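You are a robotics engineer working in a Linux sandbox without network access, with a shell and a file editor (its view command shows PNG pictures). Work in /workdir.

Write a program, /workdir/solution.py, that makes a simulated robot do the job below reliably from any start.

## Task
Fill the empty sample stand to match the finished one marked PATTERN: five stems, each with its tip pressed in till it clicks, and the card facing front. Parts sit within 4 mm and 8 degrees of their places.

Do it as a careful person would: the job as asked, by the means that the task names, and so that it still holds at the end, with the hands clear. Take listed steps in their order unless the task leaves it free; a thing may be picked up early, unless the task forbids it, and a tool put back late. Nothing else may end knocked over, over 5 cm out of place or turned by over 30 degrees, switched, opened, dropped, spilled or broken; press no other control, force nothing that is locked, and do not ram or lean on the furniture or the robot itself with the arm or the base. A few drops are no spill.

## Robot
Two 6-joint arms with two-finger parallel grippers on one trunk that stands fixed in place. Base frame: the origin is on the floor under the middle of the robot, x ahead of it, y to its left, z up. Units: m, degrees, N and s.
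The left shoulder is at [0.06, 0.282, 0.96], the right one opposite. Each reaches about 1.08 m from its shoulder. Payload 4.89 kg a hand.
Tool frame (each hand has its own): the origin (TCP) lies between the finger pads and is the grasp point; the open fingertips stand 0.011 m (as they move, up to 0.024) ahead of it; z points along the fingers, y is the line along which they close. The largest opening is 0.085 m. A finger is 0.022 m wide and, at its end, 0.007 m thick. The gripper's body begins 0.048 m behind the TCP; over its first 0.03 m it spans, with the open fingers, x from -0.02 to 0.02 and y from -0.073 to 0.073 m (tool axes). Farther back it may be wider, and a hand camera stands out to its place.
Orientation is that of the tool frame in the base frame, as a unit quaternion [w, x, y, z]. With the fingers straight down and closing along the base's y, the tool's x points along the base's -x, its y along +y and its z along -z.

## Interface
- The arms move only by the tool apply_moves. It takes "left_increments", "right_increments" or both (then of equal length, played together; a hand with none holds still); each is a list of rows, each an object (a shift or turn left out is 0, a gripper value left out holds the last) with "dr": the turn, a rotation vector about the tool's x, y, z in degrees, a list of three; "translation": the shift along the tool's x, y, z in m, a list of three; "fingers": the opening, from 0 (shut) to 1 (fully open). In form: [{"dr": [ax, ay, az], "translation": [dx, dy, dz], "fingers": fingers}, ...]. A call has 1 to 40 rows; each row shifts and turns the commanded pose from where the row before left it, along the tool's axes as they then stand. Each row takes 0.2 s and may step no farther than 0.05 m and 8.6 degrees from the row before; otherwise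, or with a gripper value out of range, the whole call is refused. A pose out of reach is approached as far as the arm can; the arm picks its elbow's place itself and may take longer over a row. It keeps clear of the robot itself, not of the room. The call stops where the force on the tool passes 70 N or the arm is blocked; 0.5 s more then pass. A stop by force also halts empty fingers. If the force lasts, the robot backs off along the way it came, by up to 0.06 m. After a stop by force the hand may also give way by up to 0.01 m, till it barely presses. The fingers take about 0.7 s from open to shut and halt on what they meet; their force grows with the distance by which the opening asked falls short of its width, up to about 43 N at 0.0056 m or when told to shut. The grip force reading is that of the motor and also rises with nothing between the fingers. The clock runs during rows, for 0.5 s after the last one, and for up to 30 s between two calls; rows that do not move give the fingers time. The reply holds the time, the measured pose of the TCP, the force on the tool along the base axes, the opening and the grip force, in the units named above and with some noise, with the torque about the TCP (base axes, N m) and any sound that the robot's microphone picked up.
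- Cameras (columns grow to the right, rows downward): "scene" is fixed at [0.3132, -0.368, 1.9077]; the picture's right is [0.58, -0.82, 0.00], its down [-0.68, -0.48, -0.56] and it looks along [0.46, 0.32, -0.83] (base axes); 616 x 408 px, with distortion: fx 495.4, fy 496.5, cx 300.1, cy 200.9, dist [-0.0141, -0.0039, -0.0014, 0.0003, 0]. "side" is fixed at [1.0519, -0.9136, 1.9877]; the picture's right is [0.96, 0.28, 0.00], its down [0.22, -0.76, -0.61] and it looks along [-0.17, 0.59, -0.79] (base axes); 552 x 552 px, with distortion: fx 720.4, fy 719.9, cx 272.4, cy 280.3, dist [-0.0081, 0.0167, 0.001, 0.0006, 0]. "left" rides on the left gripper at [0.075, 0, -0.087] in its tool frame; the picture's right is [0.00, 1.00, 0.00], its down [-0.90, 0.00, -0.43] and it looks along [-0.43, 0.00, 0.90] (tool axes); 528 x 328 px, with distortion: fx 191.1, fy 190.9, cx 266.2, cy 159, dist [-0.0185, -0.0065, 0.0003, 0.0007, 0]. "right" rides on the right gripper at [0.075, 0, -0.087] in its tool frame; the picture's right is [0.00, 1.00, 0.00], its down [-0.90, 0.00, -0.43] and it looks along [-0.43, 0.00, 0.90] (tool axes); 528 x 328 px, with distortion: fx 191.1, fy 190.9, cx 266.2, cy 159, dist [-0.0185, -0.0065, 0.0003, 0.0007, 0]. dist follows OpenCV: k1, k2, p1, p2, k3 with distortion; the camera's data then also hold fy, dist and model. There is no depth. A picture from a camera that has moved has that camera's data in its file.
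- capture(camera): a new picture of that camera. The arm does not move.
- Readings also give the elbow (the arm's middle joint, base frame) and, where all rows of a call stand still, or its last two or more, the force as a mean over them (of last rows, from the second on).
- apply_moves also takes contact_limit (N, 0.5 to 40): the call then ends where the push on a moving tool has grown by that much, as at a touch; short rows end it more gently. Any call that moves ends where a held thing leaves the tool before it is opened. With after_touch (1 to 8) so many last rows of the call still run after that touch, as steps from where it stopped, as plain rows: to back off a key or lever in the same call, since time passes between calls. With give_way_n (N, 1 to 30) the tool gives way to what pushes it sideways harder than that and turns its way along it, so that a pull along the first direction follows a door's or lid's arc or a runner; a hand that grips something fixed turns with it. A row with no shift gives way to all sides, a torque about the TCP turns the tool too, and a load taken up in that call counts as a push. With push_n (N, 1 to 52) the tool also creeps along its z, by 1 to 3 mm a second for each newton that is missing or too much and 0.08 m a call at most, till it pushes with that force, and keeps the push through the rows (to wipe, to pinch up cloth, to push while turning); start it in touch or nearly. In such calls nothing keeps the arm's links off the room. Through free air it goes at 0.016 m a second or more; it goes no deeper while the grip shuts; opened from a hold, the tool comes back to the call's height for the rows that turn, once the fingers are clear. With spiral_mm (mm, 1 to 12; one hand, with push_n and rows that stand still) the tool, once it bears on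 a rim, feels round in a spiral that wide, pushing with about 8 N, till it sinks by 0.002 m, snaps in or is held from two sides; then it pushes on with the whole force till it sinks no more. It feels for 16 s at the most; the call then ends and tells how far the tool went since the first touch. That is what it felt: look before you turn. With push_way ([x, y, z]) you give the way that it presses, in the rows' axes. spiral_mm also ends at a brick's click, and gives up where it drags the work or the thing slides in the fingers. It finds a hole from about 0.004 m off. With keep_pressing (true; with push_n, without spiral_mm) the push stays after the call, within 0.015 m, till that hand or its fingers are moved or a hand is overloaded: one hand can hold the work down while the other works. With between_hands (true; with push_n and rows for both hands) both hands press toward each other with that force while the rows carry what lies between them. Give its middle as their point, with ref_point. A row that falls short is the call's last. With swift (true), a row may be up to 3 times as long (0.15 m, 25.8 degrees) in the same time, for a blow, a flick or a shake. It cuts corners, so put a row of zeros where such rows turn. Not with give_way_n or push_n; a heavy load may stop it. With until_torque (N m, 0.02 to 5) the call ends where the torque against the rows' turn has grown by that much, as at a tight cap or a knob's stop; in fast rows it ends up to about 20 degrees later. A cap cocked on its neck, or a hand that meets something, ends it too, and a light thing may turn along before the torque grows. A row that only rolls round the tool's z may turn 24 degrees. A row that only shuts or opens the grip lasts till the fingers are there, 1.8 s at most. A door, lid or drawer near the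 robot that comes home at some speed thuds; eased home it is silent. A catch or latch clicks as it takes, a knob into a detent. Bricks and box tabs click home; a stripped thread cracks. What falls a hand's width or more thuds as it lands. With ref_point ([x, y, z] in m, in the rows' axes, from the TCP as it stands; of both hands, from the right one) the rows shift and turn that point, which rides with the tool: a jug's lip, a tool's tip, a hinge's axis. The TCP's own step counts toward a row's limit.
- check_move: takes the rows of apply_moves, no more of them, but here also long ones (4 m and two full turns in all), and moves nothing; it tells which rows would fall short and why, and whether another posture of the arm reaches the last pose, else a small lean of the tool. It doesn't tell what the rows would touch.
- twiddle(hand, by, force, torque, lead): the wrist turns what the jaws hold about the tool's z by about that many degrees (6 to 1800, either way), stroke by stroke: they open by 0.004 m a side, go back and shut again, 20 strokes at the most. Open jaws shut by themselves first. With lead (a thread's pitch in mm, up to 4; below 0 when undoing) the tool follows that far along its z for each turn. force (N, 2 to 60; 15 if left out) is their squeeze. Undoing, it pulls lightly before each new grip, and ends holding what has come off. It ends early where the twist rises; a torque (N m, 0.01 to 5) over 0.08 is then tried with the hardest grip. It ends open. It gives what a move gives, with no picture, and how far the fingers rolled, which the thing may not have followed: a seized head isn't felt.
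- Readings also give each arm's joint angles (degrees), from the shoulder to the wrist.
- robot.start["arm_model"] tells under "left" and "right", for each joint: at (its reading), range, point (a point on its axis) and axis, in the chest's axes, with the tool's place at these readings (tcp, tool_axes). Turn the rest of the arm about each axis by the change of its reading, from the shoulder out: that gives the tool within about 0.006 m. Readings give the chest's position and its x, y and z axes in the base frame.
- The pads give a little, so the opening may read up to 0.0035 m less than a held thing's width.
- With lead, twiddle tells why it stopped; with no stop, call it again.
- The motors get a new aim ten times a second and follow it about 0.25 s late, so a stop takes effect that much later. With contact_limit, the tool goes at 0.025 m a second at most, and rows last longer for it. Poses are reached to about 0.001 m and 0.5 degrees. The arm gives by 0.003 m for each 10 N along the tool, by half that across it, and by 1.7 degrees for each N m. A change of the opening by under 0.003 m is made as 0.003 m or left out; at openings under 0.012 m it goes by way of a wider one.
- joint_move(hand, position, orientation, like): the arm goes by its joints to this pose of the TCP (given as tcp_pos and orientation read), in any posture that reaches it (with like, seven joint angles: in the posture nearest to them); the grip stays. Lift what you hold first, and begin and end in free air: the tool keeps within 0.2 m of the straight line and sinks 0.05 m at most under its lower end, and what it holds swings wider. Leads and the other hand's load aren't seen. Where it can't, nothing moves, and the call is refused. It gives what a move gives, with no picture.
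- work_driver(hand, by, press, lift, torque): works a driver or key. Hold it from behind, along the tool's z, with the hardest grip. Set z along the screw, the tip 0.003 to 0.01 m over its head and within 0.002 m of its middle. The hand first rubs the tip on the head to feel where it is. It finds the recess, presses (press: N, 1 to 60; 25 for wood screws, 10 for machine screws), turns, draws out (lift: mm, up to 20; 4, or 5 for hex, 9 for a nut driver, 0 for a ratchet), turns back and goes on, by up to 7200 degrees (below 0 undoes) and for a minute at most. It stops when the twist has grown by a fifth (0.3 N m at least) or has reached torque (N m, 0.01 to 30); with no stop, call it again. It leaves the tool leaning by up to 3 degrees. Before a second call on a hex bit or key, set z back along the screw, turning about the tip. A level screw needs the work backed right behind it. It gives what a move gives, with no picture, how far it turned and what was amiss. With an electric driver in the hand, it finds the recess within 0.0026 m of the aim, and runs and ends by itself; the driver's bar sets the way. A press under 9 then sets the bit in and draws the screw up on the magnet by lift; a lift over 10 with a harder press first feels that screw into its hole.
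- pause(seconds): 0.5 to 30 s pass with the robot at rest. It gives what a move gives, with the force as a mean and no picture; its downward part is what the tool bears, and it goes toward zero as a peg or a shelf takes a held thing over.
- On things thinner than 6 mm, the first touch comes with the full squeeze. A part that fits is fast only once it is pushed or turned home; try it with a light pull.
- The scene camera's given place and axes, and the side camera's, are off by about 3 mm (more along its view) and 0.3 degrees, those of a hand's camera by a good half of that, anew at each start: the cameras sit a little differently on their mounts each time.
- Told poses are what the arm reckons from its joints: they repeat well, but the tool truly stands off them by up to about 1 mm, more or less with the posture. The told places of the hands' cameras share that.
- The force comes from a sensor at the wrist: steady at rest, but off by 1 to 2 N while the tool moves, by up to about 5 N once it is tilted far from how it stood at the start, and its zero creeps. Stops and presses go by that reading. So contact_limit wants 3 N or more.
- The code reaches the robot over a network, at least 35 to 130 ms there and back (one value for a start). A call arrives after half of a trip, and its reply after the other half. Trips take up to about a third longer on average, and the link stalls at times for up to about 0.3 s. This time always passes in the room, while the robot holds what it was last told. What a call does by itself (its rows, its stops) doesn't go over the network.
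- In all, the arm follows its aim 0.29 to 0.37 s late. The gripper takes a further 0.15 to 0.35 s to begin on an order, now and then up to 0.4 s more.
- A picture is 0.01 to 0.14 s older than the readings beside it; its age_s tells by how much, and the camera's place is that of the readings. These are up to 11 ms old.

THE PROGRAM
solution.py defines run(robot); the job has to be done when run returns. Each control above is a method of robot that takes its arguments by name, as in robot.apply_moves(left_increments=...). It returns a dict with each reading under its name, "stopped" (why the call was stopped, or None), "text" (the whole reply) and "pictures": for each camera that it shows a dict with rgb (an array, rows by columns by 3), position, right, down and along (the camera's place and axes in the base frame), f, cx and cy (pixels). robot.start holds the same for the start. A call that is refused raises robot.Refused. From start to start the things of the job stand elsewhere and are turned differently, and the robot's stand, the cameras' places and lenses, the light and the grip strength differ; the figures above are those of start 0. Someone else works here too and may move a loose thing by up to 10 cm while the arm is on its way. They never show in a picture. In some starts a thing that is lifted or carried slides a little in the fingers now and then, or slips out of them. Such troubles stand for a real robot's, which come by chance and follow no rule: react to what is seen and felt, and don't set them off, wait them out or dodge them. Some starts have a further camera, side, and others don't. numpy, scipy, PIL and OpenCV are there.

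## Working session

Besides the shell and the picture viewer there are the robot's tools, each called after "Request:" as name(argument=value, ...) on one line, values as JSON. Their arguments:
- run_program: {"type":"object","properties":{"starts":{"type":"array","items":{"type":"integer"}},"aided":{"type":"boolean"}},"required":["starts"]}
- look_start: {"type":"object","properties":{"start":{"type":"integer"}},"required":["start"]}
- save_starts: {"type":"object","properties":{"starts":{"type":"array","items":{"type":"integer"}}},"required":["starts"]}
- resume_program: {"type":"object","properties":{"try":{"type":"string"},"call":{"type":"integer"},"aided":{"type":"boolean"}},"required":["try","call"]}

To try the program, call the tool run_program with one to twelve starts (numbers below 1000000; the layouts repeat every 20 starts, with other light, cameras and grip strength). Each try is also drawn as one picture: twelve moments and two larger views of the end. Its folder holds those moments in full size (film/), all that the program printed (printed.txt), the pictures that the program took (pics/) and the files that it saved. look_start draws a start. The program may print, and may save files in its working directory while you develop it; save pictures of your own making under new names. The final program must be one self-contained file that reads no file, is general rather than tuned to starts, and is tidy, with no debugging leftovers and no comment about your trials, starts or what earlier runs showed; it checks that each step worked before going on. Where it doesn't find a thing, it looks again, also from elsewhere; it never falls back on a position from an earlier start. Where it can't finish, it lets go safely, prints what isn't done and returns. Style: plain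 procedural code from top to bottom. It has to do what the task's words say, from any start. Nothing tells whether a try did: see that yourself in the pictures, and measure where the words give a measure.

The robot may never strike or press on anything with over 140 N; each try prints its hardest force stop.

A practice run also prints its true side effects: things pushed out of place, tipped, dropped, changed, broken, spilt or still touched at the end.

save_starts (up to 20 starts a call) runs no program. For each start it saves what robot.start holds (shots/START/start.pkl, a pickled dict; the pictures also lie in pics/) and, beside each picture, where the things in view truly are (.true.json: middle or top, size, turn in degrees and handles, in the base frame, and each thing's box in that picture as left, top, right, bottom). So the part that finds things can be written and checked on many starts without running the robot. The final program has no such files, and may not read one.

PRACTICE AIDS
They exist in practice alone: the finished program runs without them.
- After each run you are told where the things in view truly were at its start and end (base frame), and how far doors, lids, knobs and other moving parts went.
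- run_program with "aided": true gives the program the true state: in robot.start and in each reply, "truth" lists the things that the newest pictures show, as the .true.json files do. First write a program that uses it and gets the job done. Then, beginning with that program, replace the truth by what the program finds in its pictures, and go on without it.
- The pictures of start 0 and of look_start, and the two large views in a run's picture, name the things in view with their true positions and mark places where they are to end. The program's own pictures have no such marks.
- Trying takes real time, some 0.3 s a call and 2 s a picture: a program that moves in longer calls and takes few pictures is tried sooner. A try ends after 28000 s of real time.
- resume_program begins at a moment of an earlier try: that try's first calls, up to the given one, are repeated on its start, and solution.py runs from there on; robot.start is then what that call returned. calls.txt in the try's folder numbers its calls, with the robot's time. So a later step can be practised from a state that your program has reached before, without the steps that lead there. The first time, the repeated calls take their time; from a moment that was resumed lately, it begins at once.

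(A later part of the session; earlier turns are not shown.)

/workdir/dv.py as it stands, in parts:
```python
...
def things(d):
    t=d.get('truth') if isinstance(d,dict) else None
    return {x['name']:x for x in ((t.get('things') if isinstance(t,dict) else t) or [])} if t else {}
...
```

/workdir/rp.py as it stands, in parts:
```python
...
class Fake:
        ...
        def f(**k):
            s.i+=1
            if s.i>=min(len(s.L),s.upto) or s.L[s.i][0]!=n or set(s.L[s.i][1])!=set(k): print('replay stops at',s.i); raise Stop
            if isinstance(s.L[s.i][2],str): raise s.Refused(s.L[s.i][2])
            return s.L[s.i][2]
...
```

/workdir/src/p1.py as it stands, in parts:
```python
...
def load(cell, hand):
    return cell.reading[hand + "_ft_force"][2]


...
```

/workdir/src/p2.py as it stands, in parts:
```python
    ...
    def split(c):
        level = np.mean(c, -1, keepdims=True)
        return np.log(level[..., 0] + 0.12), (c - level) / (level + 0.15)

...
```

Request:
run_program(starts=[160,161,163,165,166,177,178,179], aided=true)

```text
start 160: the program ran to its end; ended at 1946 s after 843 calls; force stops 0; side effects: none; picture: runs/030_start160/film.png
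truly, at the start (base frame, m): empty sample stand middle [0.857, -0.108, 0.765], turned -82.0 degrees; header card middle [0.906, -0.38, 0.808], turned -90.0 degrees; pink sample stem middle [0.748, 0.11, 0.784], turned -94.0 degrees; white sample stem middle [0.758, 0.248, 0.784], turned -94.0 degrees; blue sample stem middle [0.744, 0.064, 0.784], turned -94.0 degrees; gold sample stem middle [0.755, 0.202, 0.784], turned -94.0 degrees; green sample stem middle [0.751, 0.156, 0.784], turned -94.0 degrees; mascara brush middle [0.938, -0.151, 0.754], turned 152.0 degrees; silicone tip middle [0.759, -0.403, 0.756], turned -20.0 degrees; large flocked tip middle [0.828, -0.464, 0.775], turned 116.0 degrees; steel ball tip middle [0.831, -0.38, 0.771], turned -90.0 degrees; stem board middle [0.751, 0.156, 0.756], turned -94.0 degrees; pattern stand middle [0.901, 0.186, 0.803], turned -89.0 degrees; tip tray middle [0.795, 0.519, 0.757], turned 0.0 degrees; flocked tip middle [0.796, 0.538, 0.757], turned 109.0 degrees
truly, at the end (base frame, m): empty sample stand middle [0.858, -0.105, 0.765], turned -83.0 degrees; header card middle [0.882, -0.102, 0.813], turned -83.0 degrees; pink sample stem middle [0.833, -0.024, 0.785], turned -132.0 degrees; white sample stem middle [0.839, -0.065, 0.785], turned -43.0 degrees; blue sample stem middle [0.844, -0.107, 0.785], turned -127.0 degrees; gold sample stem middle [0.849, -0.149, 0.785], turned -173.0 degrees; green sample stem middle [0.855, -0.191, 0.785], turned -128.0 degrees; mascara brush middle [0.833, -0.123, 0.773], turned -101.0 degrees; silicone tip middle [0.839, -0.065, 0.821], turned 30.0 degrees; large flocked tip middle [0.844, -0.107, 0.822], turned -150.0 degrees; steel ball tip middle [0.849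, -0.149, 0.819], turned 30.0 degrees; lip brush middle [0.855, -0.191, 0.824], turned 168.0 degrees; tip tray middle [0.795, 0.519, 0.757], turned 0.0 degrees; flocked tip middle [0.796, 0.538, 0.757], turned 109.0 degrees; mobile phone middle [0.8, 0.6, 0.754], turned -87.0 degrees; flocked tip middle [0.819, 0.53, 0.757], turned 152.0 degrees
truly, parts that move: right press trigger slides from 0 (shut) to 3 (open) mm: -0 at the start, -0 to -0 on the way, -0 at the end; staking pin slides from 0 (shut) to 6 (open) mm: -0 at the start, -0 to -0 on the way, -0 at the end; kitchen scale tare button slides from 0 (shut) to 2 (open) mm: -0 at the start, -0 to -0 on the way, -0 at the end; right press air lever turns from 90 (shut) to 0 (open) degrees: 0 at the start, 0 to 0 on the way, 0 at the end
Setback: the white stem slipped out of the fingers
Setback: the gold stem slipped out of the fingers
Setback: the right hand's move was cut short: stopped in row 15 (right hand): the held thing left the tool; the commanded pose is now the measured one
Setback: the mascara brush slipped out of the fingers
Setback: the silicone tip is no longer where it was
Setback: the flocked tip slipped out of the fingers
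Setback: the flocked tip slipped out of the fingers
Setback: the steel ball tip slipped out of the fingers
Setback: the fingers did not get hold of the mascara brush
Setback: the fingers did not get hold of the mascara brush
Setback: the fingers did not get hold of the steel ball tip
Not done: mascara brush

start 161: the program ran to its end; ended at 1472 s after 635 calls; force stops 0; side effects: none; picture: runs/030_start161/film.png
truly, at the start (base frame, m): empty sample stand middle [0.9, -0.026, 0.765], turned -91.0 degrees; header card middle [0.907, -0.28, 0.808], turned -91.0 degrees; pink sample stem middle [0.76, 0.177, 0.784], turned -83.0 degrees; white sample stem middle [0.742, 0.315, 0.784], turned -83.0 degrees; blue sample stem middle [0.765, 0.131, 0.784], turned -83.0 degrees; gold sample stem middle [0.748, 0.269, 0.784], turned -83.0 degrees; green sample stem middle [0.754, 0.223, 0.784], turned -83.0 degrees; mascara brush middle [0.945, -0.347, 0.754], turned -42.0 degrees; silicone tip middle [0.835, -0.456, 0.756], turned -117.0 degrees; large flocked tip middle [0.832, -0.321, 0.774], turned -91.0 degrees; steel ball tip middle [0.832, -0.279, 0.771], turned -91.0 degrees; lip brush middle [0.813, -0.127, 0.754], turned -156.0 degrees; stem board middle [0.754, 0.223, 0.756], turned -83.0 degrees; pattern stand middle [0.893, 0.244, 0.803], turned -92.0 degrees
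truly, at the end (base frame, m): empty sample stand middle [0.899, -0.026, 0.765], turned -91.0 degrees; header card middle [0.906, -0.277, 0.808], turned -91.0 degrees; pink sample stem middle [0.887, 0.058, 0.785], turned -136.0 degrees; white sample stem middle [0.897, 0.028, 0.783], turned -86.0 degrees; blue sample stem middle [0.885, -0.026, 0.785], turned -87.0 degrees; gold sample stem middle [0.811, 0.112, 0.777], turned -55.0 degrees; green sample stem middle [0.883, -0.11, 0.785], turned 138.0 degrees; mascara brush middle [0.945, -0.347, 0.754], turned -42.0 degrees; silicone tip middle [0.756, -0.074, 0.756], turned -164.0 degrees; large flocked tip middle [0.886, -0.184, 0.769], turned 175.0 degrees; steel ball tip middle [0.831, -0.276, 0.771], turned -91.0 degrees; lip brush middle [0.839, -0.065, 0.754], turned -117.0 degrees; right press trigger middle [0.998, 0.073, 0.785], slid to -0.0 (shut 0.0, open 0.003); staking pin middle [1.035, 0.005, 0.796], slid to -0.0 (shut 0.0, open 0.006); staking pin middle [1.035, 0.139, 0.796], slid to -0.0 (shut 0.0, open 0.006); pattern stand middle [0.893, 0.244, 0.803], turned -92.0 degrees
truly, parts that move: right press trigger slides from 0 (shut) to 3 (open) mm: -0 at the start, -0 to -0 on the way, -0 at the end; staking pin slides from 0 (shut) to 6 (open) mm: -0 at the start, -0 to -0 on the way, -0 at the end
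Setback: the gold stem slipped out of the fingers
Setback: the gold stem slipped out of the fingers
Setback: the green stem slipped out of the fingers
Setback: the silicone tip slipped out of the fingers
Setback: the place for the silicone tip is no longer where it was
Setback: the fingers did not get hold of the white stem
Setback: the flocked tip slipped out of the fingers
Setback: the flocked tip is no longer where it was
Setback: the lip brush slipped out of the fingers
Setback: the lip brush slipped out of the fingers
Setback: the fingers did not get hold of the white stem
Setback: the fingers did not get hold of the white stem

start 163: the program ran to its end; ended at 1096 s after 536 calls; force stops 0; side effects: none; picture: runs/030_start163/film.png
truly, at the start (base frame, m): empty sample stand middle [0.78, 0.044, 0.765], turned -89.0 degrees; header card middle [0.803, -0.208, 0.808], turned -86.0 degrees; pink sample stem middle [0.675, 0.247, 0.784], turned -93.0 degrees; white sample stem middle [0.682, 0.385, 0.784], turned -93.0 degrees; blue sample stem middle [0.672, 0.201, 0.784], turned -93.0 degrees; gold sample stem middle [0.679, 0.339, 0.784], turned -93.0 degrees; green sample stem middle [0.677, 0.293, 0.784], turned -93.0 degrees; mascara brush middle [0.673, -0.395, 0.754], turned -170.0 degrees; silicone tip middle [0.598, -0.371, 0.756], turned -123.0 degrees; large flocked tip middle [0.732, -0.255, 0.774], turned -86.0 degrees; steel ball tip middle [0.729, -0.213, 0.771], turned -86.0 degrees; lip brush middle [0.688, 0.146, 0.754], turned -85.0 degrees; stem board middle [0.677, 0.293, 0.756], turned -93.0 degrees; pattern stand middle [0.795, 0.33, 0.803], turned -98.0 degrees; flocked tip middle [0.687, 0.653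, 0.757], turned -111.0 degrees; tip tray middle [0.695, 0.669, 0.757], turned 0.0 degrees
truly, at the end (base frame, m): empty sample stand middle [0.782, 0.044, 0.765], turned -91.0 degrees; header card middle [0.804, 0.044, 0.813], turned -91.0 degrees; pink sample stem middle [0.77, 0.129, 0.785], turned -135.0 degrees; white sample stem middle [0.769, 0.086, 0.785], turned -106.0 degrees; blue sample stem middle [0.768, 0.045, 0.785], turned -109.0 degrees; gold sample stem middle [0.768, 0.003, 0.785], turned -110.0 degrees; green sample stem middle [0.767, -0.039, 0.785], turned -113.0 degrees; mascara brush middle [0.77, 0.129, 0.824], turned -162.0 degrees; silicone tip middle [0.769, 0.086, 0.821], turned -35.0 degrees; large flocked tip middle [0.768, 0.045, 0.822], turned 66.0 degrees; steel ball tip middle [0.768, 0.003, 0.819], turned -41.0 degrees; lip brush middle [0.767, -0.039, 0.824], turned -114.0 degrees; tip tray middle [0.695, 0.669, 0.757], turned 0.0 degrees; stem board middle [0.677, 0.294, 0.756], turned -93.0 degrees; mobile phone middle [0.7, 0.75, 0.754], turned -87.0 degrees
truly, parts that move: right press trigger slides from 0 (shut) to 3 (open) mm: -0 at the start, -0 to -0 on the way, -0 at the end; staking pin slides from 0 (shut) to 6 (open) mm: -0 at the start, -0 to -0 on the way, -0 at the end
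Setback: the green stem slipped out of the fingers
Setback: the silicone tip slipped out of the fingers
Setback: the flocked tip slipped out of the fingers
The stand matches the pattern.

start 165: the program ran to its end; ended at 1465 s after 663 calls; force stops 0; side effects: none; picture: runs/030_start165/film.png
truly, at the start (base frame, m): empty sample stand middle [0.866, -0.124, 0.765], turned -86.0 degrees; header card middle [0.906, -0.38, 0.808], turned -90.0 degrees; pink sample stem middle [0.764, 0.067, 0.784], turned -76.0 degrees; white sample stem middle [0.73, 0.201, 0.784], turned -76.0 degrees; blue sample stem middle [0.775, 0.022, 0.784], turned -76.0 degrees; gold sample stem middle [0.741, 0.157, 0.784], turned -76.0 degrees; green sample stem middle [0.752, 0.112, 0.784], turned -76.0 degrees; mascara brush middle [0.922, -0.56, 0.754], turned -98.0 degrees; silicone tip middle [0.714, -0.433, 0.756], turned 129.0 degrees; large flocked tip middle [0.831, -0.422, 0.774], turned -90.0 degrees; steel ball tip middle [0.831, -0.38, 0.771], turned -90.0 degrees; lip brush middle [0.722, -0.32, 0.754], turned 119.0 degrees; stem board middle [0.752, 0.112, 0.756], turned -76.0 degrees; pattern stand middle [0.897, 0.175, 0.803], turned -98.0 degrees
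truly, at the end (base frame, m): empty sample stand middle [0.865, -0.123, 0.765], turned -86.0 degrees; header card middle [0.886, -0.121, 0.813], turned -86.0 degrees; pink sample stem middle [0.845, -0.04, 0.785], turned -116.0 degrees; white sample stem middle [0.847, -0.082, 0.785], turned -89.0 degrees; blue sample stem middle [0.845, -0.108, 0.783], turned -23.0 degrees; gold sample stem middle [0.854, -0.166, 0.785], turned -115.0 degrees; green sample stem middle [0.857, -0.208, 0.785], turned -85.0 degrees; mascara brush middle [0.878, -0.192, 0.773], turned 20.0 degrees; silicone tip middle [0.847, -0.082, 0.821], turned 112.0 degrees; large flocked tip middle [0.831, -0.422, 0.774], turned -90.0 degrees; steel ball tip middle [0.854, -0.166, 0.819], turned -41.0 degrees; lip brush middle [0.857, -0.208, 0.824], turned -112.0 degrees; tip tray middle [0.795, 0.519, 0.757], turned 0.0 degrees; mobile phone middle [0.8, 0.6, 0.754], turned -87.0 degrees
truly, parts that move: right press trigger slides from 0 (shut) to 3 (open) mm: -0 at the start, -0 to -0 on the way, -0 at the end; staking pin slides from 0 (shut) to 6 (open) mm: -0 at the start, -0 to -0 on the way, -0 at the end
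Setback: the blue stem slipped out of the fingers
Setback: the blue stem slipped out of the fingers
Setback: the mascara brush slipped out of the fingers
Setback: the fingers did not get hold of the blue stem
Setback: the fingers did not get hold of the blue stem
Setback: the fingers did not get hold of the blue stem
Setback: the fingers did not get hold of the blue stem
Not done: blue stem, mascara brush, flocked tip

start 166: the program crashed; ended at 1364 s after 614 calls; force stops 0; side effects: none; picture: runs/030_start166/film.png
truly, at the start (base frame, m): empty sample stand middle [0.862, 0.038, 0.765], turned -97.0 degrees; header card middle [0.906, -0.23, 0.808], turned -90.0 degrees; pink sample stem middle [0.781, 0.249, 0.784], turned -90.0 degrees; white sample stem middle [0.781, 0.387, 0.784], turned -90.0 degrees; blue sample stem middle [0.781, 0.202, 0.784], turned -90.0 degrees; gold sample stem middle [0.781, 0.341, 0.784], turned -90.0 degrees; green sample stem middle [0.781, 0.295, 0.784], turned -90.0 degrees; mascara brush middle [0.749, -0.29, 0.754], turned -149.0 degrees; silicone tip middle [0.831, -0.314, 0.773], turned -90.0 degrees; large flocked tip middle [0.831, -0.272, 0.774], turned -90.0 degrees; steel ball tip middle [0.831, -0.23, 0.771], turned -90.0 degrees; lip brush middle [0.749, -0.139, 0.754], turned 114.0 degrees; stem board middle [0.781, 0.295, 0.756], turned -90.0 degrees; tip board middle [0.866, -0.23, 0.765], turned -90.0 degrees; pattern stand middle [0.895, 0.337, 0.803], turned -99.0 degrees; flocked tip middle [0.781, 0.673, 0.757], turned -70.0 degrees
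truly, at the end (base frame, m): empty sample stand middle [0.862, 0.038, 0.765], turned -97.0 degrees; header card middle [0.906, -0.231, 0.808], turned -90.0 degrees; pink sample stem middle [0.858, 0.123, 0.785], turned 139.0 degrees; white sample stem middle [0.853, 0.081, 0.785], turned -139.0 degrees; blue sample stem middle [0.848, 0.04, 0.785], turned -123.0 degrees; gold sample stem middle [0.843, -0.002, 0.785], turned -111.0 degrees; green sample stem middle [0.839, -0.044, 0.785], turned -118.0 degrees; mascara brush middle [0.858, 0.123, 0.824], turned -164.0 degrees; silicone tip middle [0.853, 0.081, 0.821], turned -29.0 degrees; large flocked tip middle [0.848, 0.04, 0.822], turned -51.0 degrees; steel ball tip middle [0.843, -0.002, 0.819], turned -52.0 degrees; lip brush middle [0.854, -0.015, 0.773], turned 172.0 degrees; right press trigger middle [0.998, 0.123, 0.785], slid to -0.0 (shut 0.0, open 0.003); stem board middle [0.781, 0.294, 0.756], turned -90.0 degrees; staking pin middle [1.035, 0.189, 0.796], slid to -0.0 (shut 0.0, open 0.006); pattern stand middle [0.895, 0.337, 0.803], turned -99.0 degrees
truly, parts that move: right press trigger slides from 0 (shut) to 3 (open) mm: -0 at the start, -0 to -0 on the way, -0 at the end; staking pin slides from 0 (shut) to 6 (open) mm: -0 at the start, -0 to -0 on the way, -0 at the end
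Setback: the pink stem slipped out of the fingers
Setback: the pink stem would not go in
Setback: the white stem slipped out of the fingers
Setback: the blue stem slipped out of the fingers
Setback: the green stem slipped out of the fingers
Setback: the lip brush slipped out of the fingers
Setback: the pink stem slipped out of the fingers
Traceback (most recent call last):
  File "solution.py", line 1897, in run
    try: _run(REC)
         ~~~~^^^^^
  File "solution.py", line 1835, in run
    fit_in(cell, name)
    ~~~~~~^^^^^^^^^^^^
  File "solution.py", line 1791, in fit_in
    plan = approach(cell, name, plan_pick)
  File "solution.py", line 1483, in approach
    plan, certain = planner(cell, name), False
                    ~~~~~~~^^^^^^^^^^^^
  File "solution.py", line 1217, in plan_pick
    if plan_put(cell, name, hand, grip):
       ~~~~~~~~^^^^^^^^^^^^^^^^^^^^^^^^
  File "solution.py", line 1185, in plan_put
    other_arm = cKDTree(np.vstack([arm_points(hand, shifted(pose, rise * UP), 0.022) for rise in (0, RAISED / 2, RAISED)]))
                                   ~~~~~~~~~~^^^^^^^^^^^^^^^^^^^^^^^^^^^^^^^^^^^^^^^
  File "solution.py", line 1066, in arm_points
    return np.vstack([carry(pose, hand_points(width)), *(centre + ball for centre in posture(hand, pose)[1])])
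                                                                                     ~~~~~~~~~~~~~~~~~~~^^^
TypeError: 'NoneType' object is not subscriptable

start 177: the program crashed; ended at 886 s after 453 calls; force stops 0; side effects: none; picture: runs/030_start177/film.png
truly, at the start (base frame, m): empty sample stand middle [0.849, 0.047, 0.765], turned -77.0 degrees; header card middle [0.853, -0.234, 0.808], turned -87.0 degrees; pink sample stem middle [0.719, 0.252, 0.784], turned -88.0 degrees; white sample stem middle [0.714, 0.39, 0.784], turned -88.0 degrees; blue sample stem middle [0.721, 0.206, 0.784], turned -88.0 degrees; gold sample stem middle [0.716, 0.344, 0.784], turned -88.0 degrees; green sample stem middle [0.718, 0.298, 0.784], turned -88.0 degrees; mascara brush middle [0.724, 0.086, 0.754], turned -144.0 degrees; silicone tip middle [0.799, -0.361, 0.756], turned -86.0 degrees; large flocked tip middle [0.78, -0.28, 0.774], turned -87.0 degrees; steel ball tip middle [0.778, -0.238, 0.771], turned -87.0 degrees; lip brush middle [0.697, -0.227, 0.754], turned -151.0 degrees; stem board middle [0.718, 0.298, 0.756], turned -88.0 degrees; tip board middle [0.813, -0.236, 0.765], turned -87.0 degrees; pattern stand middle [0.854, 0.334, 0.803], turned -87.0 degrees; finished wand middle [0.997, -0.214, 0.763], turned 92.0 degrees
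truly, at the end (base frame, m): empty sample stand middle [0.849, 0.047, 0.765], turned -77.0 degrees; header card middle [0.853, -0.235, 0.808], turned -87.0 degrees; pink sample stem middle [0.816, 0.126, 0.785], turned -102.0 degrees; white sample stem middle [0.826, 0.084, 0.785], turned -70.0 degrees; blue sample stem middle [0.835, 0.044, 0.785], turned -136.0 degrees; gold sample stem middle [0.844, 0.003, 0.785], turned -89.0 degrees; green sample stem middle [0.854, -0.038, 0.785], turned -90.0 degrees; mascara brush middle [0.816, 0.126, 0.824], turned 125.0 degrees; silicone tip middle [0.826, 0.085, 0.821], turned 172.0 degrees; large flocked tip middle [0.835, 0.044, 0.822], turned -29.0 degrees; steel ball tip middle [0.844, 0.003, 0.819], turned -29.0 degrees; lip brush middle [0.854, -0.038, 0.824], turned -102.0 degrees; right press trigger middle [0.948, 0.123, 0.785], slid to -0.0 (shut 0.0, open 0.003); staking pin middle [0.985, 0.055, 0.796], slid to -0.0 (shut 0.0, open 0.006); staking pin middle [0.985, 0.189, 0.796], slid to -0.0 (shut 0.0, open 0.006); stem board middle [0.719, 0.296, 0.756], turned -87.0 degrees
truly, parts that move: staking pin slides from 0 (shut) to 6 (open) mm: -0 at the start, -0 to -0 on the way, -0 at the end; right press trigger slides from 0 (shut) to 3 (open) mm: -0 at the start, -0 to -0 on the way, -0 at the end
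Setback: the blue stem slipped out of the fingers
Setback: the silicone tip slipped out of the fingers
Setback: the silicone tip slipped out of the fingers
Traceback (most recent call last):
  File "solution.py", line 1897, in run
    try: _run(REC)
         ~~~~^^^^^
  File "solution.py", line 1835, in run
    fit_in(cell, name)
    ~~~~~~^^^^^^^^^^^^
  File "solution.py", line 1791, in fit_in
    plan = approach(cell, name, plan_pick)
  File "solution.py", line 1483, in approach
    plan, certain = planner(cell, name), False
                    ~~~~~~~^^^^^^^^^^^^
  File "solution.py", line 1217, in plan_pick
    if plan_put(cell, name, hand, grip):
       ~~~~~~~~^^^^^^^^^^^^^^^^^^^^^^^^
  File "solution.py", line 1185, in plan_put
    other_arm = cKDTree(np.vstack([arm_points(hand, shifted(pose, rise * UP), 0.022) for rise in (0, RAISED / 2, RAISED)]))
                                   ~~~~~~~~~~^^^^^^^^^^^^^^^^^^^^^^^^^^^^^^^^^^^^^^^
  File "solution.py", line 1066, in arm_points
    return np.vstack([carry(pose, hand_points(width)), *(centre + ball for centre in posture(hand, pose)[1])])
                                                                                     ~~~~~~~~~~~~~~~~~~~^^^
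TypeError: 'NoneType' object is not subscriptable

start 178: the program ran to its end; ended at 2556 s after 1079 calls; force stops 0; side effects: head brush on the floor; picture: runs/030_start178/film.png
truly, at the start (base frame, m): empty sample stand middle [0.853, -0.114, 0.765], turned -103.0 degrees; header card middle [0.902, -0.37, 0.808], turned -90.0 degrees; pink sample stem middle [0.763, 0.098, 0.784], turned -92.0 degrees; white sample stem middle [0.768, 0.236, 0.784], turned -92.0 degrees; blue sample stem middle [0.761, 0.052, 0.784], turned -92.0 degrees; gold sample stem middle [0.766, 0.19, 0.784], turned -92.0 degrees; green sample stem middle [0.764, 0.144, 0.784], turned -92.0 degrees; mascara brush middle [0.948, -0.347, 0.754], turned 167.0 degrees; silicone tip middle [0.778, -0.442, 0.756], turned -90.0 degrees; large flocked tip middle [0.827, -0.413, 0.774], turned -90.0 degrees; steel ball tip middle [0.827, -0.371, 0.771], turned -90.0 degrees; lip brush middle [0.765, -0.086, 0.754], turned -28.0 degrees; stem board middle [0.764, 0.144, 0.756], turned -92.0 degrees; pattern stand middle [0.885, 0.176, 0.803], turned -85.0 degrees; tip board middle [0.862, -0.37, 0.765], turned -90.0 degrees
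truly, at the end (base frame, m): empty sample stand middle [0.853, -0.113, 0.765], turned -103.0 degrees; header card middle [0.875, -0.118, 0.813], turned -103.0 degrees; pink sample stem middle [0.858, -0.028, 0.785], turned -151.0 degrees; white sample stem middle [0.85, -0.069, 0.785], turned -149.0 degrees; blue sample stem middle [0.84, -0.11, 0.785], turned -136.0 degrees; gold sample stem middle [0.83, -0.151, 0.785], turned -118.0 degrees; green sample stem middle [0.82, -0.192, 0.785], turned -118.0 degrees; mascara brush middle [0.862, -0.077, 0.773], turned -13.0 degrees; silicone tip middle [0.849, -0.069, 0.821], turned 79.0 degrees; large flocked tip middle [0.844, -0.134, 0.774], turned -67.0 degrees; steel ball tip middle [0.83, -0.151, 0.819], turned -57.0 degrees; lip brush middle [0.662, -0.448, 0.004], turned 22.0 degrees; flocked tip middle [0.754, 0.507, 0.757], turned -71.0 degrees; flocked tip middle [0.764, 0.529, 0.757], turned -67.0 degrees; flocked tip middle [0.773, 0.496, 0.757], turned -97.0 degrees; flocked tip middle [0.781, 0.523, 0.757], turned -70.0 degrees
truly, parts that move: staking pin slides from 0 (shut) to 6 (open) mm: -0 at the start, -0 to -0 on the way, -0 at the end; right press trigger slides from 0 (shut) to 3 (open) mm: -0 at the start, -0 to -0 on the way, -0 at the end
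Setback: the pink stem slipped out of the fingers
Setback: the pink stem slipped out of the fingers
Setback: the silicone tip slipped out of the fingers
Setback: the right hand's move was cut short: injected
Setback: the flocked tip slipped out of the fingers
Setback: the lip brush slipped out of the fingers
Setback: the right hand's move was cut short: injected
Setback: the mascara brush slipped out of the fingers
Setback: the fingers did not get hold of the mascara brush
Setback: the lip brush slipped out of the fingers
Not done: mascara brush, flocked tip, lip brush

start 179: the program ran to its end; ended at 1952 s after 882 calls; force stops 0; side effects: none; picture: runs/030_start179/film.png
truly, at the start (base frame, m): empty sample stand middle [0.791, -0.074, 0.765], turned -96.0 degrees; header card middle [0.798, -0.325, 0.808], turned -92.0 degrees; pink sample stem middle [0.666, 0.129, 0.784], turned -79.0 degrees; white sample stem middle [0.64, 0.265, 0.784], turned -79.0 degrees; blue sample stem middle [0.674, 0.084, 0.784], turned -79.0 degrees; gold sample stem middle [0.649, 0.22, 0.784], turned -79.0 degrees; green sample stem middle [0.657, 0.175, 0.784], turned -79.0 degrees; mascara brush middle [0.662, -0.251, 0.754], turned -143.0 degrees; silicone tip middle [0.72, -0.407, 0.773], turned -92.0 degrees; large flocked tip middle [0.722, -0.365, 0.774], turned -92.0 degrees; tip board middle [0.758, -0.324, 0.765], turned -92.0 degrees; stem board middle [0.657, 0.175, 0.756], turned -79.0 degrees; finished wand middle [0.947, -0.347, 0.763], turned 96.0 degrees; finished wand middle [0.947, -0.314, 0.763], turned 92.0 degrees; finished wand middle [0.947, -0.281, 0.763], turned 88.0 degrees; parts tray middle [0.95, -0.35, 0.767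], turned -92.0 degrees
truly, at the end (base frame, m): empty sample stand middle [0.794, -0.074, 0.765], turned -95.0 degrees; header card middle [0.817, -0.077, 0.813], turned -95.0 degrees; pink sample stem middle [0.792, 0.108, 0.77], turned 49.0 degrees; white sample stem middle [0.784, -0.031, 0.785], turned 176.0 degrees; blue sample stem middle [0.781, -0.073, 0.785], turned -99.0 degrees; gold sample stem middle [0.777, -0.115, 0.785], turned -100.0 degrees; green sample stem middle [0.773, -0.156, 0.785], turned -96.0 degrees; mascara brush middle [0.662, -0.251, 0.754], turned -143.0 degrees; silicone tip middle [0.784, -0.031, 0.821], turned -53.0 degrees; large flocked tip middle [0.781, -0.073, 0.822], turned -52.0 degrees; steel ball tip middle [0.777, -0.115, 0.819], turned -52.0 degrees; lip brush middle [0.773, -0.156, 0.824], turned -151.0 degrees; tip tray middle [0.695, 0.569, 0.757], turned 0.0 degrees; mobile phone middle [0.7, 0.65, 0.754], turned -87.0 degrees; tip board middle [0.758, -0.325, 0.765], turned -91.0 degrees
truly, parts that move: right press trigger slides from 0 (shut) to 3 (open) mm: -0 at the start, -0 to -0 on the way, -0 at the end; staking pin slides from 0 (shut) to 6 (open) mm: -0 at the start, -0 to -0 on the way, -0 at the end
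Setback: the pink stem slipped out of the fingers
Setback: the fingers did not get hold of the pink stem
Setback: the white stem slipped out of the fingers
Setback: the green stem slipped out of the fingers
Setback: the fingers did not get hold of the pink stem
Setback: the fingers did not get hold of the pink stem
Setback: the pink stem is no longer where it was
Not done: pink stem, mascara brush
```

```bash
cd /workdir; python3 ev.py 030 | cut -c1-150
```

```text
160
   88 SETBACK the white stem slipped out of the fingers
   88 fell white stem [ 0.837 -0.068  0.813]->[ 0.846 -0.07   0.79 ] tilt 24
   169 SETBACK the gold stem slipped out of the fingers
   169 fell gold stem [0.755 0.202 0.809]->[ 0.8   -0.162  0.76 ] tilt 89
   200 JUMP gold stem [ 0.799 -0.161  0.759]->[ 0.799 -0.161  0.769] tilt 90
   201 JUMP gold stem [ 0.799 -0.161  0.769]->[ 0.8   -0.161  0.784] tilt 90
   202 JUMP gold stem [ 0.8   -0.161  0.784]->[ 0.757 -0.222  0.799] tilt 90
   203 JUMP gold stem [ 0.757 -0.222  0.799]->[ 0.757 -0.222  0.759] tilt 90
   269 JUMP mascara brush [ 0.938 -0.151  0.756]->[ 0.939 -0.151  0.766] tilt 91
   270 JUMP mascara brush [ 0.939 -0.151  0.766]->[ 0.939 -0.151  0.781] tilt 91
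   271 JUMP mascara brush [ 0.939 -0.151  0.781]->[ 0.833 -0.123  0.774] tilt 94
   271 SETBACK the right hand's move was cut short: stopped in row 15 (right hand): the
   272 SETBACK the mascara brush slipped out of the fingers
   297 JUMP silicone tip [ 0.759 -0.403  0.756]->[ 0.723 -0.36   0.755] tilt 103
   298 SETBACK the silicone tip is no longer where it was
   299 JUMP silicone tip [ 0.723 -0.36   0.755]->[ 0.705 -0.315  0.756] tilt 103
   362 SETBACK the flocked tip slipped out of the fingers
   362 fell flocked tip [ 0.836 -0.464  0.799]->[ 0.771 -0.129  0.755] tilt 91
   395 SETBACK the flocked tip slipped out of the fingers
   395 fell flocked tip [ 0.771 -0.129  0.78 ]->[ 0.735 -0.224  0.755] tilt 91
   428 SETBACK the steel ball tip slipped out of the fingers
   428 fell steel ball tip [ 0.834 -0.381  0.797]->[ 0.852 -0.241  0.754] tilt 80
   595 SETBACK the fingers did not get hold of the mascara brush
   634 SETBACK the fingers did not get hold of the mascara brush
   725 SETBACK the fingers did not get hold of the steel ball tip
   839 END real 942.8 cpu 110.3 sim 1946.3
161
   127 SETBACK the gold stem slipped out of the fingers
   161 SETBACK the gold stem slipped out of the fingers
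   199 SETBACK the green stem slipped out of the fingers
   199 fell green stem [ 0.885 -0.111  0.843]->[ 0.872 -0.102  0.788] tilt 39
   257 SETBACK the silicone tip slipped out of the fingers
   257 fell silicone tip [ 0.835 -0.456  0.782]->[ 0.87  -0.313  0.77 ] tilt 103
   386 SETBACK the place for the silicone tip is no longer where it was
   387 fell white stem [0.883 0.013 0.835]->[0.897 0.028 0.783] tilt 61
   391 fell silicone tip [ 0.757 -0.075  0.765]->[ 0.756 -0.074  0.756] tilt 103
   431 SETBACK the fingers did not get hold of the white stem
   466 SETBACK the flocked tip slipped out of the fingers
   466 fell flocked tip [ 0.831 -0.319  0.799]->[ 0.886 -0.184  0.769] tilt 91
   493 SETBACK the flocked tip is no longer where it was
   530 SETBACK the lip brush slipped out of the fingers
   530 fell lip brush [ 0.884 -0.111  0.877]->[ 0.817 -0.068  0.754] tilt 87
   564 SETBACK the lip brush slipped out of the fingers
   564 fell lip brush [ 0.817 -0.069  0.779]->[ 0.839 -0.065  0.754] tilt 87
   595 SETBACK the fingers did not get hold of the white stem
   628 END real 708.1 cpu 94.1 sim 1471.7
   628 SETBACK the fingers did not get hold of the white stem
163
   155 SETBACK the green stem slipped out of the fingers
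   248 SETBACK the silicone tip slipped out of the fingers
   248 fell silicone tip [ 0.599 -0.373  0.782]->[ 0.674 -0.18   0.756] tilt 103
   331 SETBACK the flocked tip slipped out of the fingers
   331 fell flocked tip [ 0.731 -0.257  0.8  ]->[ 0.745 -0.194  0.769] tilt 91
   533 END real 583.8 cpu 57.3 sim 1096.5
165
   105 SETBACK the blue stem slipped out of the fingers
   138 SETBACK the blue stem slipped out of the fingers
   138 fell blue stem [0.775 0.021 0.81 ]->[ 0.846 -0.11   0.784] tilt 57
   219 SETBACK the mascara brush slipped out of the fingers
   219 fell mascara brush [ 0.922 -0.559  0.781]->[ 0.878 -0.192  0.773] tilt 94
   345 SETBACK the fingers did not get hold of the blue stem
   376 SETBACK the fingers did not get hold of the blue stem
   407 SETBACK the fingers did not get hold of the blue stem
   486 SETBACK the fingers did not get hold of the blue stem
   660 END real 719.8 cpu 95.3 sim 1464.5
166
   51 SETBACK the pink stem slipped out of the fingers
   51 fell pink stem [0.781 0.249 0.809]->[0.875 0.119 0.783] tilt 62
   88 fell pink stem [ 0.755 -0.042  0.765]->[ 0.756 -0.041  0.759] tilt 90
   166 SETBACK the pink stem would not go in
   206 SETBACK the white stem slipped out of the fingers
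   240 SETBACK the blue stem slipped out of the fingers
   324 SETBACK the green stem slipped out of the fingers
   486 SETBACK the lip brush slipped out of the fingers
   486 fell lip brush [ 0.837 -0.044  0.876]->[ 0.854 -0.015  0.773] tilt 87
   525 SETBACK the pink stem slipped out of the fingers
   525 fell pink stem [0.858 0.123 0.842]->[0.85  0.138 0.782] tilt 67
   609 END real 696.8 cpu 70.8 sim 1364.1
177
   102 SETBACK the blue stem slipped out of the fingers
   102 fell blue stem [0.721 0.205 0.794]->[0.73  0.221 0.774] tilt 72
   233 JUMP silicone tip [ 0.799 -0.361  0.756]->[ 0.799 -0.361  0.765] tilt 87
   234 JUMP silicone tip [ 0.799 -0.361  0.765]->[ 0.799 -0.361  0.78 ] tilt 87
   235 JUMP silicone tip [ 0.799 -0.361  0.78 ]->[ 0.722 -0.097  0.756] tilt 81
   235 SETBACK the silicone tip slipped out of the fingers
   268 SETBACK the silicone tip slipped out of the fingers
   268 fell silicone tip [ 0.719 -0.095  0.783]->[0.76  0.091 0.756] tilt 103
   451 END real 499.3 cpu 48.4 sim 885.6
178
   63 SETBACK the pink stem slipped out of the fingers
   97 SETBACK the pink stem slipped out of the fingers
   219 SETBACK the silicone tip slipped out of the fingers
   219 fell silicone tip [ 0.778 -0.442  0.767]->[ 0.784 -0.442  0.756] tilt 103
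   254 SETBACK the right hand's move was cut short: injected
   299 SETBACK the flocked tip slipped out of the fingers
   299 fell flocked tip [ 0.836 -0.111  0.844]->[ 0.843 -0.134  0.774] tilt 89
   364 SETBACK the lip brush slipped out of the fingers
   364 fell lip brush [ 0.764 -0.086  0.78 ]->[ 0.79  -0.165  0.754] tilt 87
   514 JUMP mascara brush [ 0.948 -0.346  0.755]->[ 0.948 -0.346  0.765] tilt 92
   515 JUMP mascara brush [ 0.948 -0.346  0.765]->[ 0.947 -0.346  0.779] tilt 92
   516 JUMP mascara brush [ 0.947 -0.346  0.779]->[ 0.755 -0.518  0.795] tilt 91
   516 SETBACK the right hand's move was cut short: injected
   518 JUMP mascara brush [ 0.755 -0.518  0.795]->[ 0.756 -0.518  0.755] tilt 92
   561 SETBACK the mascara brush slipped out of the fingers
   561 fell mascara brush [ 0.853 -0.027  0.846]->[ 0.862 -0.077  0.773] tilt 94
   643 SETBACK the fingers did not get hold of the mascara brush
   763 SETBACK the lip brush slipped out of the fingers
   763 fell lip brush [ 0.754 -0.098  0.779]->[ 0.662 -0.448  0.004] tilt 87
   1070 END real 1149.6 cpu 143.9 sim 2555.6
179
   51 SETBACK the pink stem slipped out of the fingers
   51 fell pink stem [0.666 0.129 0.809]->[0.792 0.107 0.771] tilt 60
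   83 SETBACK the fingers did not get hold of the pink stem
   117 SETBACK the white stem slipped out of the fingers
   117 fell white stem [0.64  0.265 0.808]->[0.676 0.121 0.771] tilt 90
   149 JUMP white stem [0.676 0.12  0.771]->[0.676 0.121 0.781] tilt 90
   150 JUMP white stem [0.676 0.121 0.781]->[0.676 0.121 0.797] tilt 90
   151 JUMP white stem [0.676 0.121 0.797]->[ 0.656 -0.167  0.8  ] tilt 90
   152 JUMP white stem [ 0.656 -0.167  0.8  ]->[ 0.656 -0.166  0.759] tilt 90
   247 SETBACK the green stem slipped out of the fingers
   247 fell green stem [0.657 0.174 0.809]->[ 0.785 -0.147  0.78 ] tilt 76
   279 JUMP green stem [ 0.785 -0.147  0.78 ]->[ 0.785 -0.147  0.79 ] tilt 76
   280 JUMP green stem [ 0.785 -0.147  0.79 ]->[ 0.785 -0.147  0.805] tilt 76
   281 JUMP green stem [ 0.785 -0.147  0.805]->[ 0.656 -0.164  0.799] tilt 91
   282 JUMP green stem [ 0.656 -0.164  0.799]->[ 0.656 -0.164  0.759] tilt 91
   419 SETBACK the fingers did not get hold of the pink stem
   517 SETBACK the fingers did not get hold of the pink stem
   611 SETBACK the pink stem is no longer where it was
   782 JUMP lip brush [ 0.844 -0.239  0.755]->[ 0.844 -0.239  0.765] tilt 83
   783 JUMP lip brush [ 0.844 -0.239  0.765]->[ 0.844 -0.239  0.779] tilt 83
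   784 JUMP lip brush [ 0.844 -0.239  0.779]->[ 0.656 -0.167  0.794] tilt 83
   785 JUMP lip brush [ 0.656 -0.167  0.794]->[ 0.656 -0.167  0.755] tilt 83
   879 END real 928.2 cpu 113.3 sim 1952.4
```

```bash
cd /workdir; python3 - <<'E'
import glob,pickle,numpy as np
from rp import *
# real slips in undisturbed runs: where did they happen and land
for d in sorted(glob.glob('runs/0*_start*')):
    if not os.path.exists(d+'/log.pkl') or d[5:8]=='029': continue
    L=pickle.load(open(d+'/log.pkl','rb')); N=open(d+'/notes.txt').read() if os.path.exists(d+'/notes.txt') else ''
    held=0
    for i,(n,k,r) in enumerate(L):
        if isinstance(r,dict) and 'left the tool' in str(r.get('stopped')):
            h=[a for a in k if a.endswith('increments')][0].split('_')[0]; rows=k[h+'_increments']
            print(d[5:],i,r['stopped'][:22],'of',len(rows),np.round(r[h+'_tcp_pos'],3),'open %.4f'%r[h+'_opening'],'touch' if 'contact_limit' in k else '',[l for l in N.split('\n') if ' pick ' in l and int(l.split()[0])<i][-1][:32])
print(sum(open(f).read().count(' pick ') for f in glob.glob('runs/0*_start*/notes.txt') if f[5:8]!='029'),sum(open(f).read().count(' pick card') for f in glob.glob('runs/0*_start*/notes.txt')))
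E
```

```text
020_start120 213 stopped in row 18 (rig of 24 [ 0.758 -0.238  0.9  ] open 0.0000  209 pick silicone tip right True
020_start132 128 stopped in row 4 (left of 22 [0.645 0.214 0.929] open 0.0000  125 pick green stem left False 0
026_start124 79 stopped in row 7 (left of 19 [0.776 0.328 0.934] open 0.0000  75 pick white stem left False -0
026_start124 133 stopped in row 5 (left of 5 [0.848 0.034 0.843] open 0.0000  125 pick blue stem left False -0
026_start128 489 stopped in row 18 (rig of 29 [ 0.743 -0.073  0.902] open 0.0000  330 pick steel ball tip right Fa
026_start128 569 stopped in row 3 (righ of 25 [ 0.755 -0.06   0.874] open 0.0000  564 pick steel ball tip right Tr
026_start133 218 stopped in row 5 (righ of 5 [ 0.716 -0.424  0.802] open 0.0000  216 pick flocked tip right False
026_start133 284 stopped in row 6 (righ of 18 [ 0.727 -0.344  0.911] open 0.0000  280 pick steel ball tip right Fa
026_start149 222 stopped in row 6 (left of 6 [ 0.745 -0.091  0.874] open 0.0000  187 pick green stem left False 0
028_start140 195 stopped in row 8 (left of 19 [0.774 0.14  0.931] open 0.0000  191 pick white stem left False -
028_start140 278 stopped in row 14 (rig of 18 [ 0.835 -0.194  0.907] open 0.0000  274 pick flocked tip right False
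028_start141 518 stopped in row 3 (righ of 23 [ 0.871 -0.434  0.802] open 0.0173  385 pick silicone tip right True
028_start144 222 stopped in row 3 (left of 18 [0.76  0.296 0.879] open 0.0000  218 pick green stem left False 0
028_start147 214 stopped in row 3 (left of 19 [0.637 0.149 0.878] open 0.0000  201 pick white stem left False -
028_start147 595 stopped in row 7 (left of 30 [0.625 0.168 0.934] open 0.0000  579 pick pink stem left False -0
030_start160 169 stopped in row 21 (lef of 21 [ 0.836 -0.149  0.872] open 0.0000  165 pick gold stem left False -0
030_start160 271 stopped in row 15 (rig of 15 [ 0.751 -0.227  0.815] open 0.0216  267 pick mascara brush right Fal
030_start166 525 stopped in row 5 (left of 5 [0.851 0.134 0.841] open 0.0000  517 pick pink stem left False -0
030_start177 235 stopped in row 24 (rig of 26 [ 0.73  -0.065  0.85 ] open 0.0000  231 pick silicone tip right Fals
439 19
```

```bash
cd /workdir; cat nt.sh; sh nt.sh 161 330 432 | grep -v "spot\|card\|press\|standing" | cut -c1-200; echo; sh nt.sh 165 300 380 | grep -v "spot\|card\|press\|standing"| cut -c1-200; echo; sh nt.sh 179 52 84 | grep -v "spot\|card\|press\|standing"| cut -c1-200;  sh nt.sh 160 560 730 | grep  "masc\|steel\|width"| cut -c1-200
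```

```text
# nt.sh start [from] [to]: notes with press lines folded
d=$(dirname $(ls runs/*_start$1/notes.txt | tail -1))
awk -v a=${2:-0} -v b=${3:-9999} '$1>=a && $1<=b { if ($2=="press") {printf "%s/%s%s ", $3,$4,($5=="True"?"!":""); p=1} else { if(p) print ""; p=0; print substr($0,1,190)} }' $d/notes.txt
-0.200/0.237 -0.100/-0.763 0.000/-1.9 -0.100/-3.0 
335 peck [-4.4 0.000]
-0.100/3.2 0.000/2.3 0.000/1.3 0.200/0.237 0.200/-0.463 0.200/-2.7 
344 peck [4.4 0.000]
0.300/2.9 0.500/1.7 1.3/0.851 2.0/0.451 3.5/-0.315 4.3/-0.515 5.6/-0.783 7.1/-1.2 8.6/-1.4 
356 peck [0.000 0.000]
1.2/10.9 2.6/10.7 4.1/10.5 5.7/10.2 7.8/10.2 9.0/10.0 
365 peck [-2.0 3.6]
0.200/10.9 1.5/10.7 3.0/10.5 4.6/10.4 5.6/10.2 7.5/10.1 8.8/10.1 
375 peck [-2.0 -3.6]
0.600/10.9 1.6/10.7 3.5/10.4 5.0/10.4 6.4/10.2 8.3/10.1 
386 goal silicone tip 0.064 0.134 [-0.439 0.002 -0.096] [-0.051 -0.035 -0.000] [-0.297 0.019 -0.309]
386 SETBACK the place for the silicone tip is no longer where it was
398 fits 3 [[sil 1.6]] silicone tip [0.756 -0.074 0.756] [-0.672 0.700 -0.242] None
416 suspects [[1.5 0.880 0.013] [0.839 0.742 0.312] [0.797 0.943 0.034] [0.720 0.942 0.049] [0.683 0.954 0.016] [0.657 0.921 -0.377]]
423 fits 3 [[whi 1.6]] white stem [0.897 0.029 0.785] [0.591 0.646 0.483] None
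426 sight white stem 1.8 [-0.077 -0.488 0.000]
429 pick white stem right False -0.252
430 width 0.000
431 SETBACK the fingers did not get hold of the white stem

6.3/4.4 6.7/3.3 8.1/2.9 9.5/2.4 7.6/-0.359! 
309 sight lip brush 1.6 [-0.321 -0.675 0.000]
312 pick lip brush right False 0.273
313 width 7.2
314 lift -0.100
319 goal lip brush 0.413 0.547 [-0.172 -0.190 -0.121] [-0.254 -0.043 0.000] [-0.358 0.021 -0.452]
322 held lip brush 1.5 0 0.643 [-1.8 -0.209 -0.395] [-0.212 -0.880 -0.000]
325 held lip brush 1.4 0 0.597 [-1.6 -0.185 -0.537] [-0.135 -1.3 -0.000]
326 peck [0.000 0.000]
3.0/6.0 4.4/5.5 6.3/4.7 6.7/3.7 8.3/3.1 8.5/2.9 9.6/2.7 8.1/0.004! 
340 sight blue stem 1.5 [-1.5 1.7 -0.000]
343 pick blue stem right False -0.190
344 width 0.000
345 SETBACK the fingers did not get hold of the blue stem
363 suspects [[1.3 0.852 -0.128] [0.875 0.964 0.302] [0.820 0.996 0.296] [0.796 0.955 0.283] [0.546 0.891 -0.181] [0.459 0.925 0.277]]
369 fits 3 [[blu 1.5]] blue stem [0.844 -0.109 0.788] [-0.295 0.738 0.607] None
371 sight blue stem 1.7 [-0.898 1.8 0.000]
374 pick blue stem right False -0.107
375 width 0.000
376 SETBACK the fingers did not get hold of the blue stem

69 suspects [[0.923 0.773 0.093] [0.873 0.806 0.114] [0.579 0.659 0.129] [0.458 0.845 0.117] [0.253 0.800 -0.225] [0.230 0.818 0.318]]
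76 fits 3 [[pin 1.4]] pink stem [0.791 0.109 0.772] [0.619 0.561 0.550] None
78 sight pink stem 1.6 [0.111 -1.1 0.000]
81 pick pink stem left False -0.070
82 width 0.000
83 SETBACK the fingers did not get hold of the pink stem
590 sight mascara brush 0.815 [-0.793 1.9 0.000]
593 pick mascara brush right True 29.7
594 width 0
595 SETBACK the fingers did not get hold of the mascara brush
617 fits 2 [[mas 1.0]] mascara brush [0.829 -0.151 0.755] [0.160 -0.987 0.008] None
623 fits 3 [[mas 0.797]] mascara brush [0.833 -0.122 0.774] [-0.941 0.332 -0.070] None
628 fits 2 [[mas 1.2]] mascara brush [0.992 0.028 0.759] [-0.282 0.798 0.532] None
630 sight mascara brush 1.5 [0.556 3.3 -0.000]
632 pick mascara brush left True 46.3
633 width 0
634 SETBACK the fingers did not get hold of the mascara brush
656 fits 2 [[mas 1.0]] mascara brush [0.829 -0.151 0.754] [0.164 -0.984 -0.070] None
659 fits 1 [[mas 0.710]] mascara brush [1.0 0.086 0.754] [-0.003 -0.998 -0.070] None
667 fits 3 [[mas 0.679]] mascara brush [0.990 0.030 0.764] [0.262 -0.723 -0.640] None
673 fits 3 [[mas 0.851]] mascara brush [0.936 0.292 0.776] [0.726 0.029 -0.687] None
700 fits 3 [[mas 0.482]] mascara brush [0.844 -0.217 0.754] [-0.004 0.677 -0.736] None
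707 fits 3 [[mas 0.567]] mascara brush [0.882 0.270 0.755] [0.020 0.967 -0.255] None
713 fits 3 [[mas 0.585]] mascara brush [0.785 0.219 0.754] [-0.021 -0.997 -0.070] None
719 fits 3 [[mas 0.566]] mascara brush [0.786 0.239 0.764] [-0.070 -0.987 -0.147] None
721 sight steel ball tip 0.986 [-0.353 -0.034 -0.000]
723 pick steel ball tip left True 39.3
724 width 0
725 SETBACK the fingers did not get hold of the steel ball tip
```

```bash
cd /workdir; sh nt.sh 161 258 335 | grep -v "spot\|card\|standing" | cut -c1-200; cat sk.py; python3 - <<'E'
from rp import *
L=pickle.load(open('runs/030_start161/log.pkl','rb'))
for i in list(range(286,392)):
    n,k,r=L[i]; T=things(r) if isinstance(r,dict) else {}
    if 'silicone tip' in T and n=='capture': print(i,[(np.round(T[a]['centre'],4),T[a]['tilt']) for a in ('silicone tip','white sample stem') if a in T])
E
```

```text
275 suspects [[1.4 0.868 -0.314] [0.579 0.897 -0.314] [0.339 0.910 0.344] [0.335 0.915 0.070] [0.330 0.936 0.353] [0.309 0.901 -0.182]]
281 fits 3 [[sil 1.6]] silicone tip [0.869 -0.314 0.770] [0.207 -0.948 -0.242] None
283 sight silicone tip 1.6 [-0.511 0.239 -0.000]
286 pick silicone tip right False 0.612
287 width 26.4
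288 lift 0.600
300 fits 3 [[sil 1.3]] silicone tip [0.757 -0.074 0.766] [0.000 0.000 1.0] None
302 sight silicone tip 1.5 [0.869 -0.133 -0.000]
305 pick silicone tip right False 0.344
306 width 10.1
307 lift -0.300
312 goal silicone tip 0.459 0.617 [0.347 -0.578 0.510] [-0.050 0.360 0.000] [-0.504 0.040 -0.345]
315 held silicone tip 0.633 0 0.575 [-0.203 0.279 -0.241] [1.3 -0.052 0.000]
318 held silicone tip 0.669 0 0.205 [-0.685 0.154 9.6] [0.287 -1.1 -0.000]
321 held silicone tip 0.683 0 0.552 [3.8 0.355 -1.5] [0.879 -2.4 -0.000]
324 held silicone tip 0.682 0 0.539 [3.1 0.343 -1.3] [0.900 -0.903 0.000]
325 peck [0.000 0.000]
-0.100/4.3 0.000/3.3 0.000/0.937 -0.200/0.237 -0.100/-0.763 0.000/-1.9 -0.100/-3.0 
335 peck [-4.4 0.000]
# sketches from replays: sk.py RUN start:call,call,... ...
from rp import *
ims=[];tags=[]
for a in sys.argv[2:]:
    s,c=a.split(':'); c=[int(x) for x in c.split(',')]
    G=replay(f'runs/{sys.argv[1]}_start{s}',upto=max(c)+1)
    for i,t,im in G['SKETCH']:
        if i in c: ims.append(cv2.resize(np.uint8(255*(im[::-1,::-1]/255)**0.8),(250,250),interpolation=cv2.INTER_AREA)); tags.append('%s:%d %s'%(s,i,t))
sheet(ims,6,'v/a.png',1,tags)
296 [(array([ 0.757, -0.075,  0.765]), 180), (array([0.886, 0.016, 0.785]), 0)]
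298 [(array([ 0.757, -0.075,  0.765]), 180), (array([0.886, 0.016, 0.785]), 0)]
300 [(array([ 0.757, -0.075,  0.765]), 180), (array([0.886, 0.016, 0.785]), 0)]
302 [(array([ 0.757, -0.075,  0.765]), 180), (array([0.886, 0.016, 0.785]), 0)]
311 [(array([0.885, 0.015, 0.872]), 179), (array([0.886, 0.016, 0.785]), 0)]
312 [(array([0.885, 0.015, 0.872]), 179), (array([0.886, 0.016, 0.785]), 0)]
314 [(array([0.885, 0.015, 0.844]), 179), (array([0.886, 0.016, 0.785]), 0)]
315 [(array([0.885, 0.015, 0.844]), 179), (array([0.886, 0.016, 0.785]), 0)]
317 [(array([0.885, 0.015, 0.836]), 180), (array([0.886, 0.016, 0.785]), 0)]
318 [(array([0.885, 0.015, 0.836]), 180), (array([0.886, 0.016, 0.785]), 0)]
320 [(array([0.885, 0.015, 0.83 ]), 179), (array([0.886, 0.016, 0.785]), 0)]
321 [(array([0.885, 0.015, 0.83 ]), 179), (array([0.886, 0.016, 0.785]), 0)]
323 [(array([0.882, 0.012, 0.838]), 178), (array([0.886, 0.016, 0.785]), 0)]
324 [(array([0.882, 0.012, 0.838]), 178), (array([0.886, 0.016, 0.785]), 0)]
385 [(array([0.883, 0.013, 0.874]), 180), (array([0.883, 0.013, 0.835]), 0)]
386 [(array([0.883, 0.013, 0.874]), 180), (array([0.883, 0.013, 0.835]), 0)]
```

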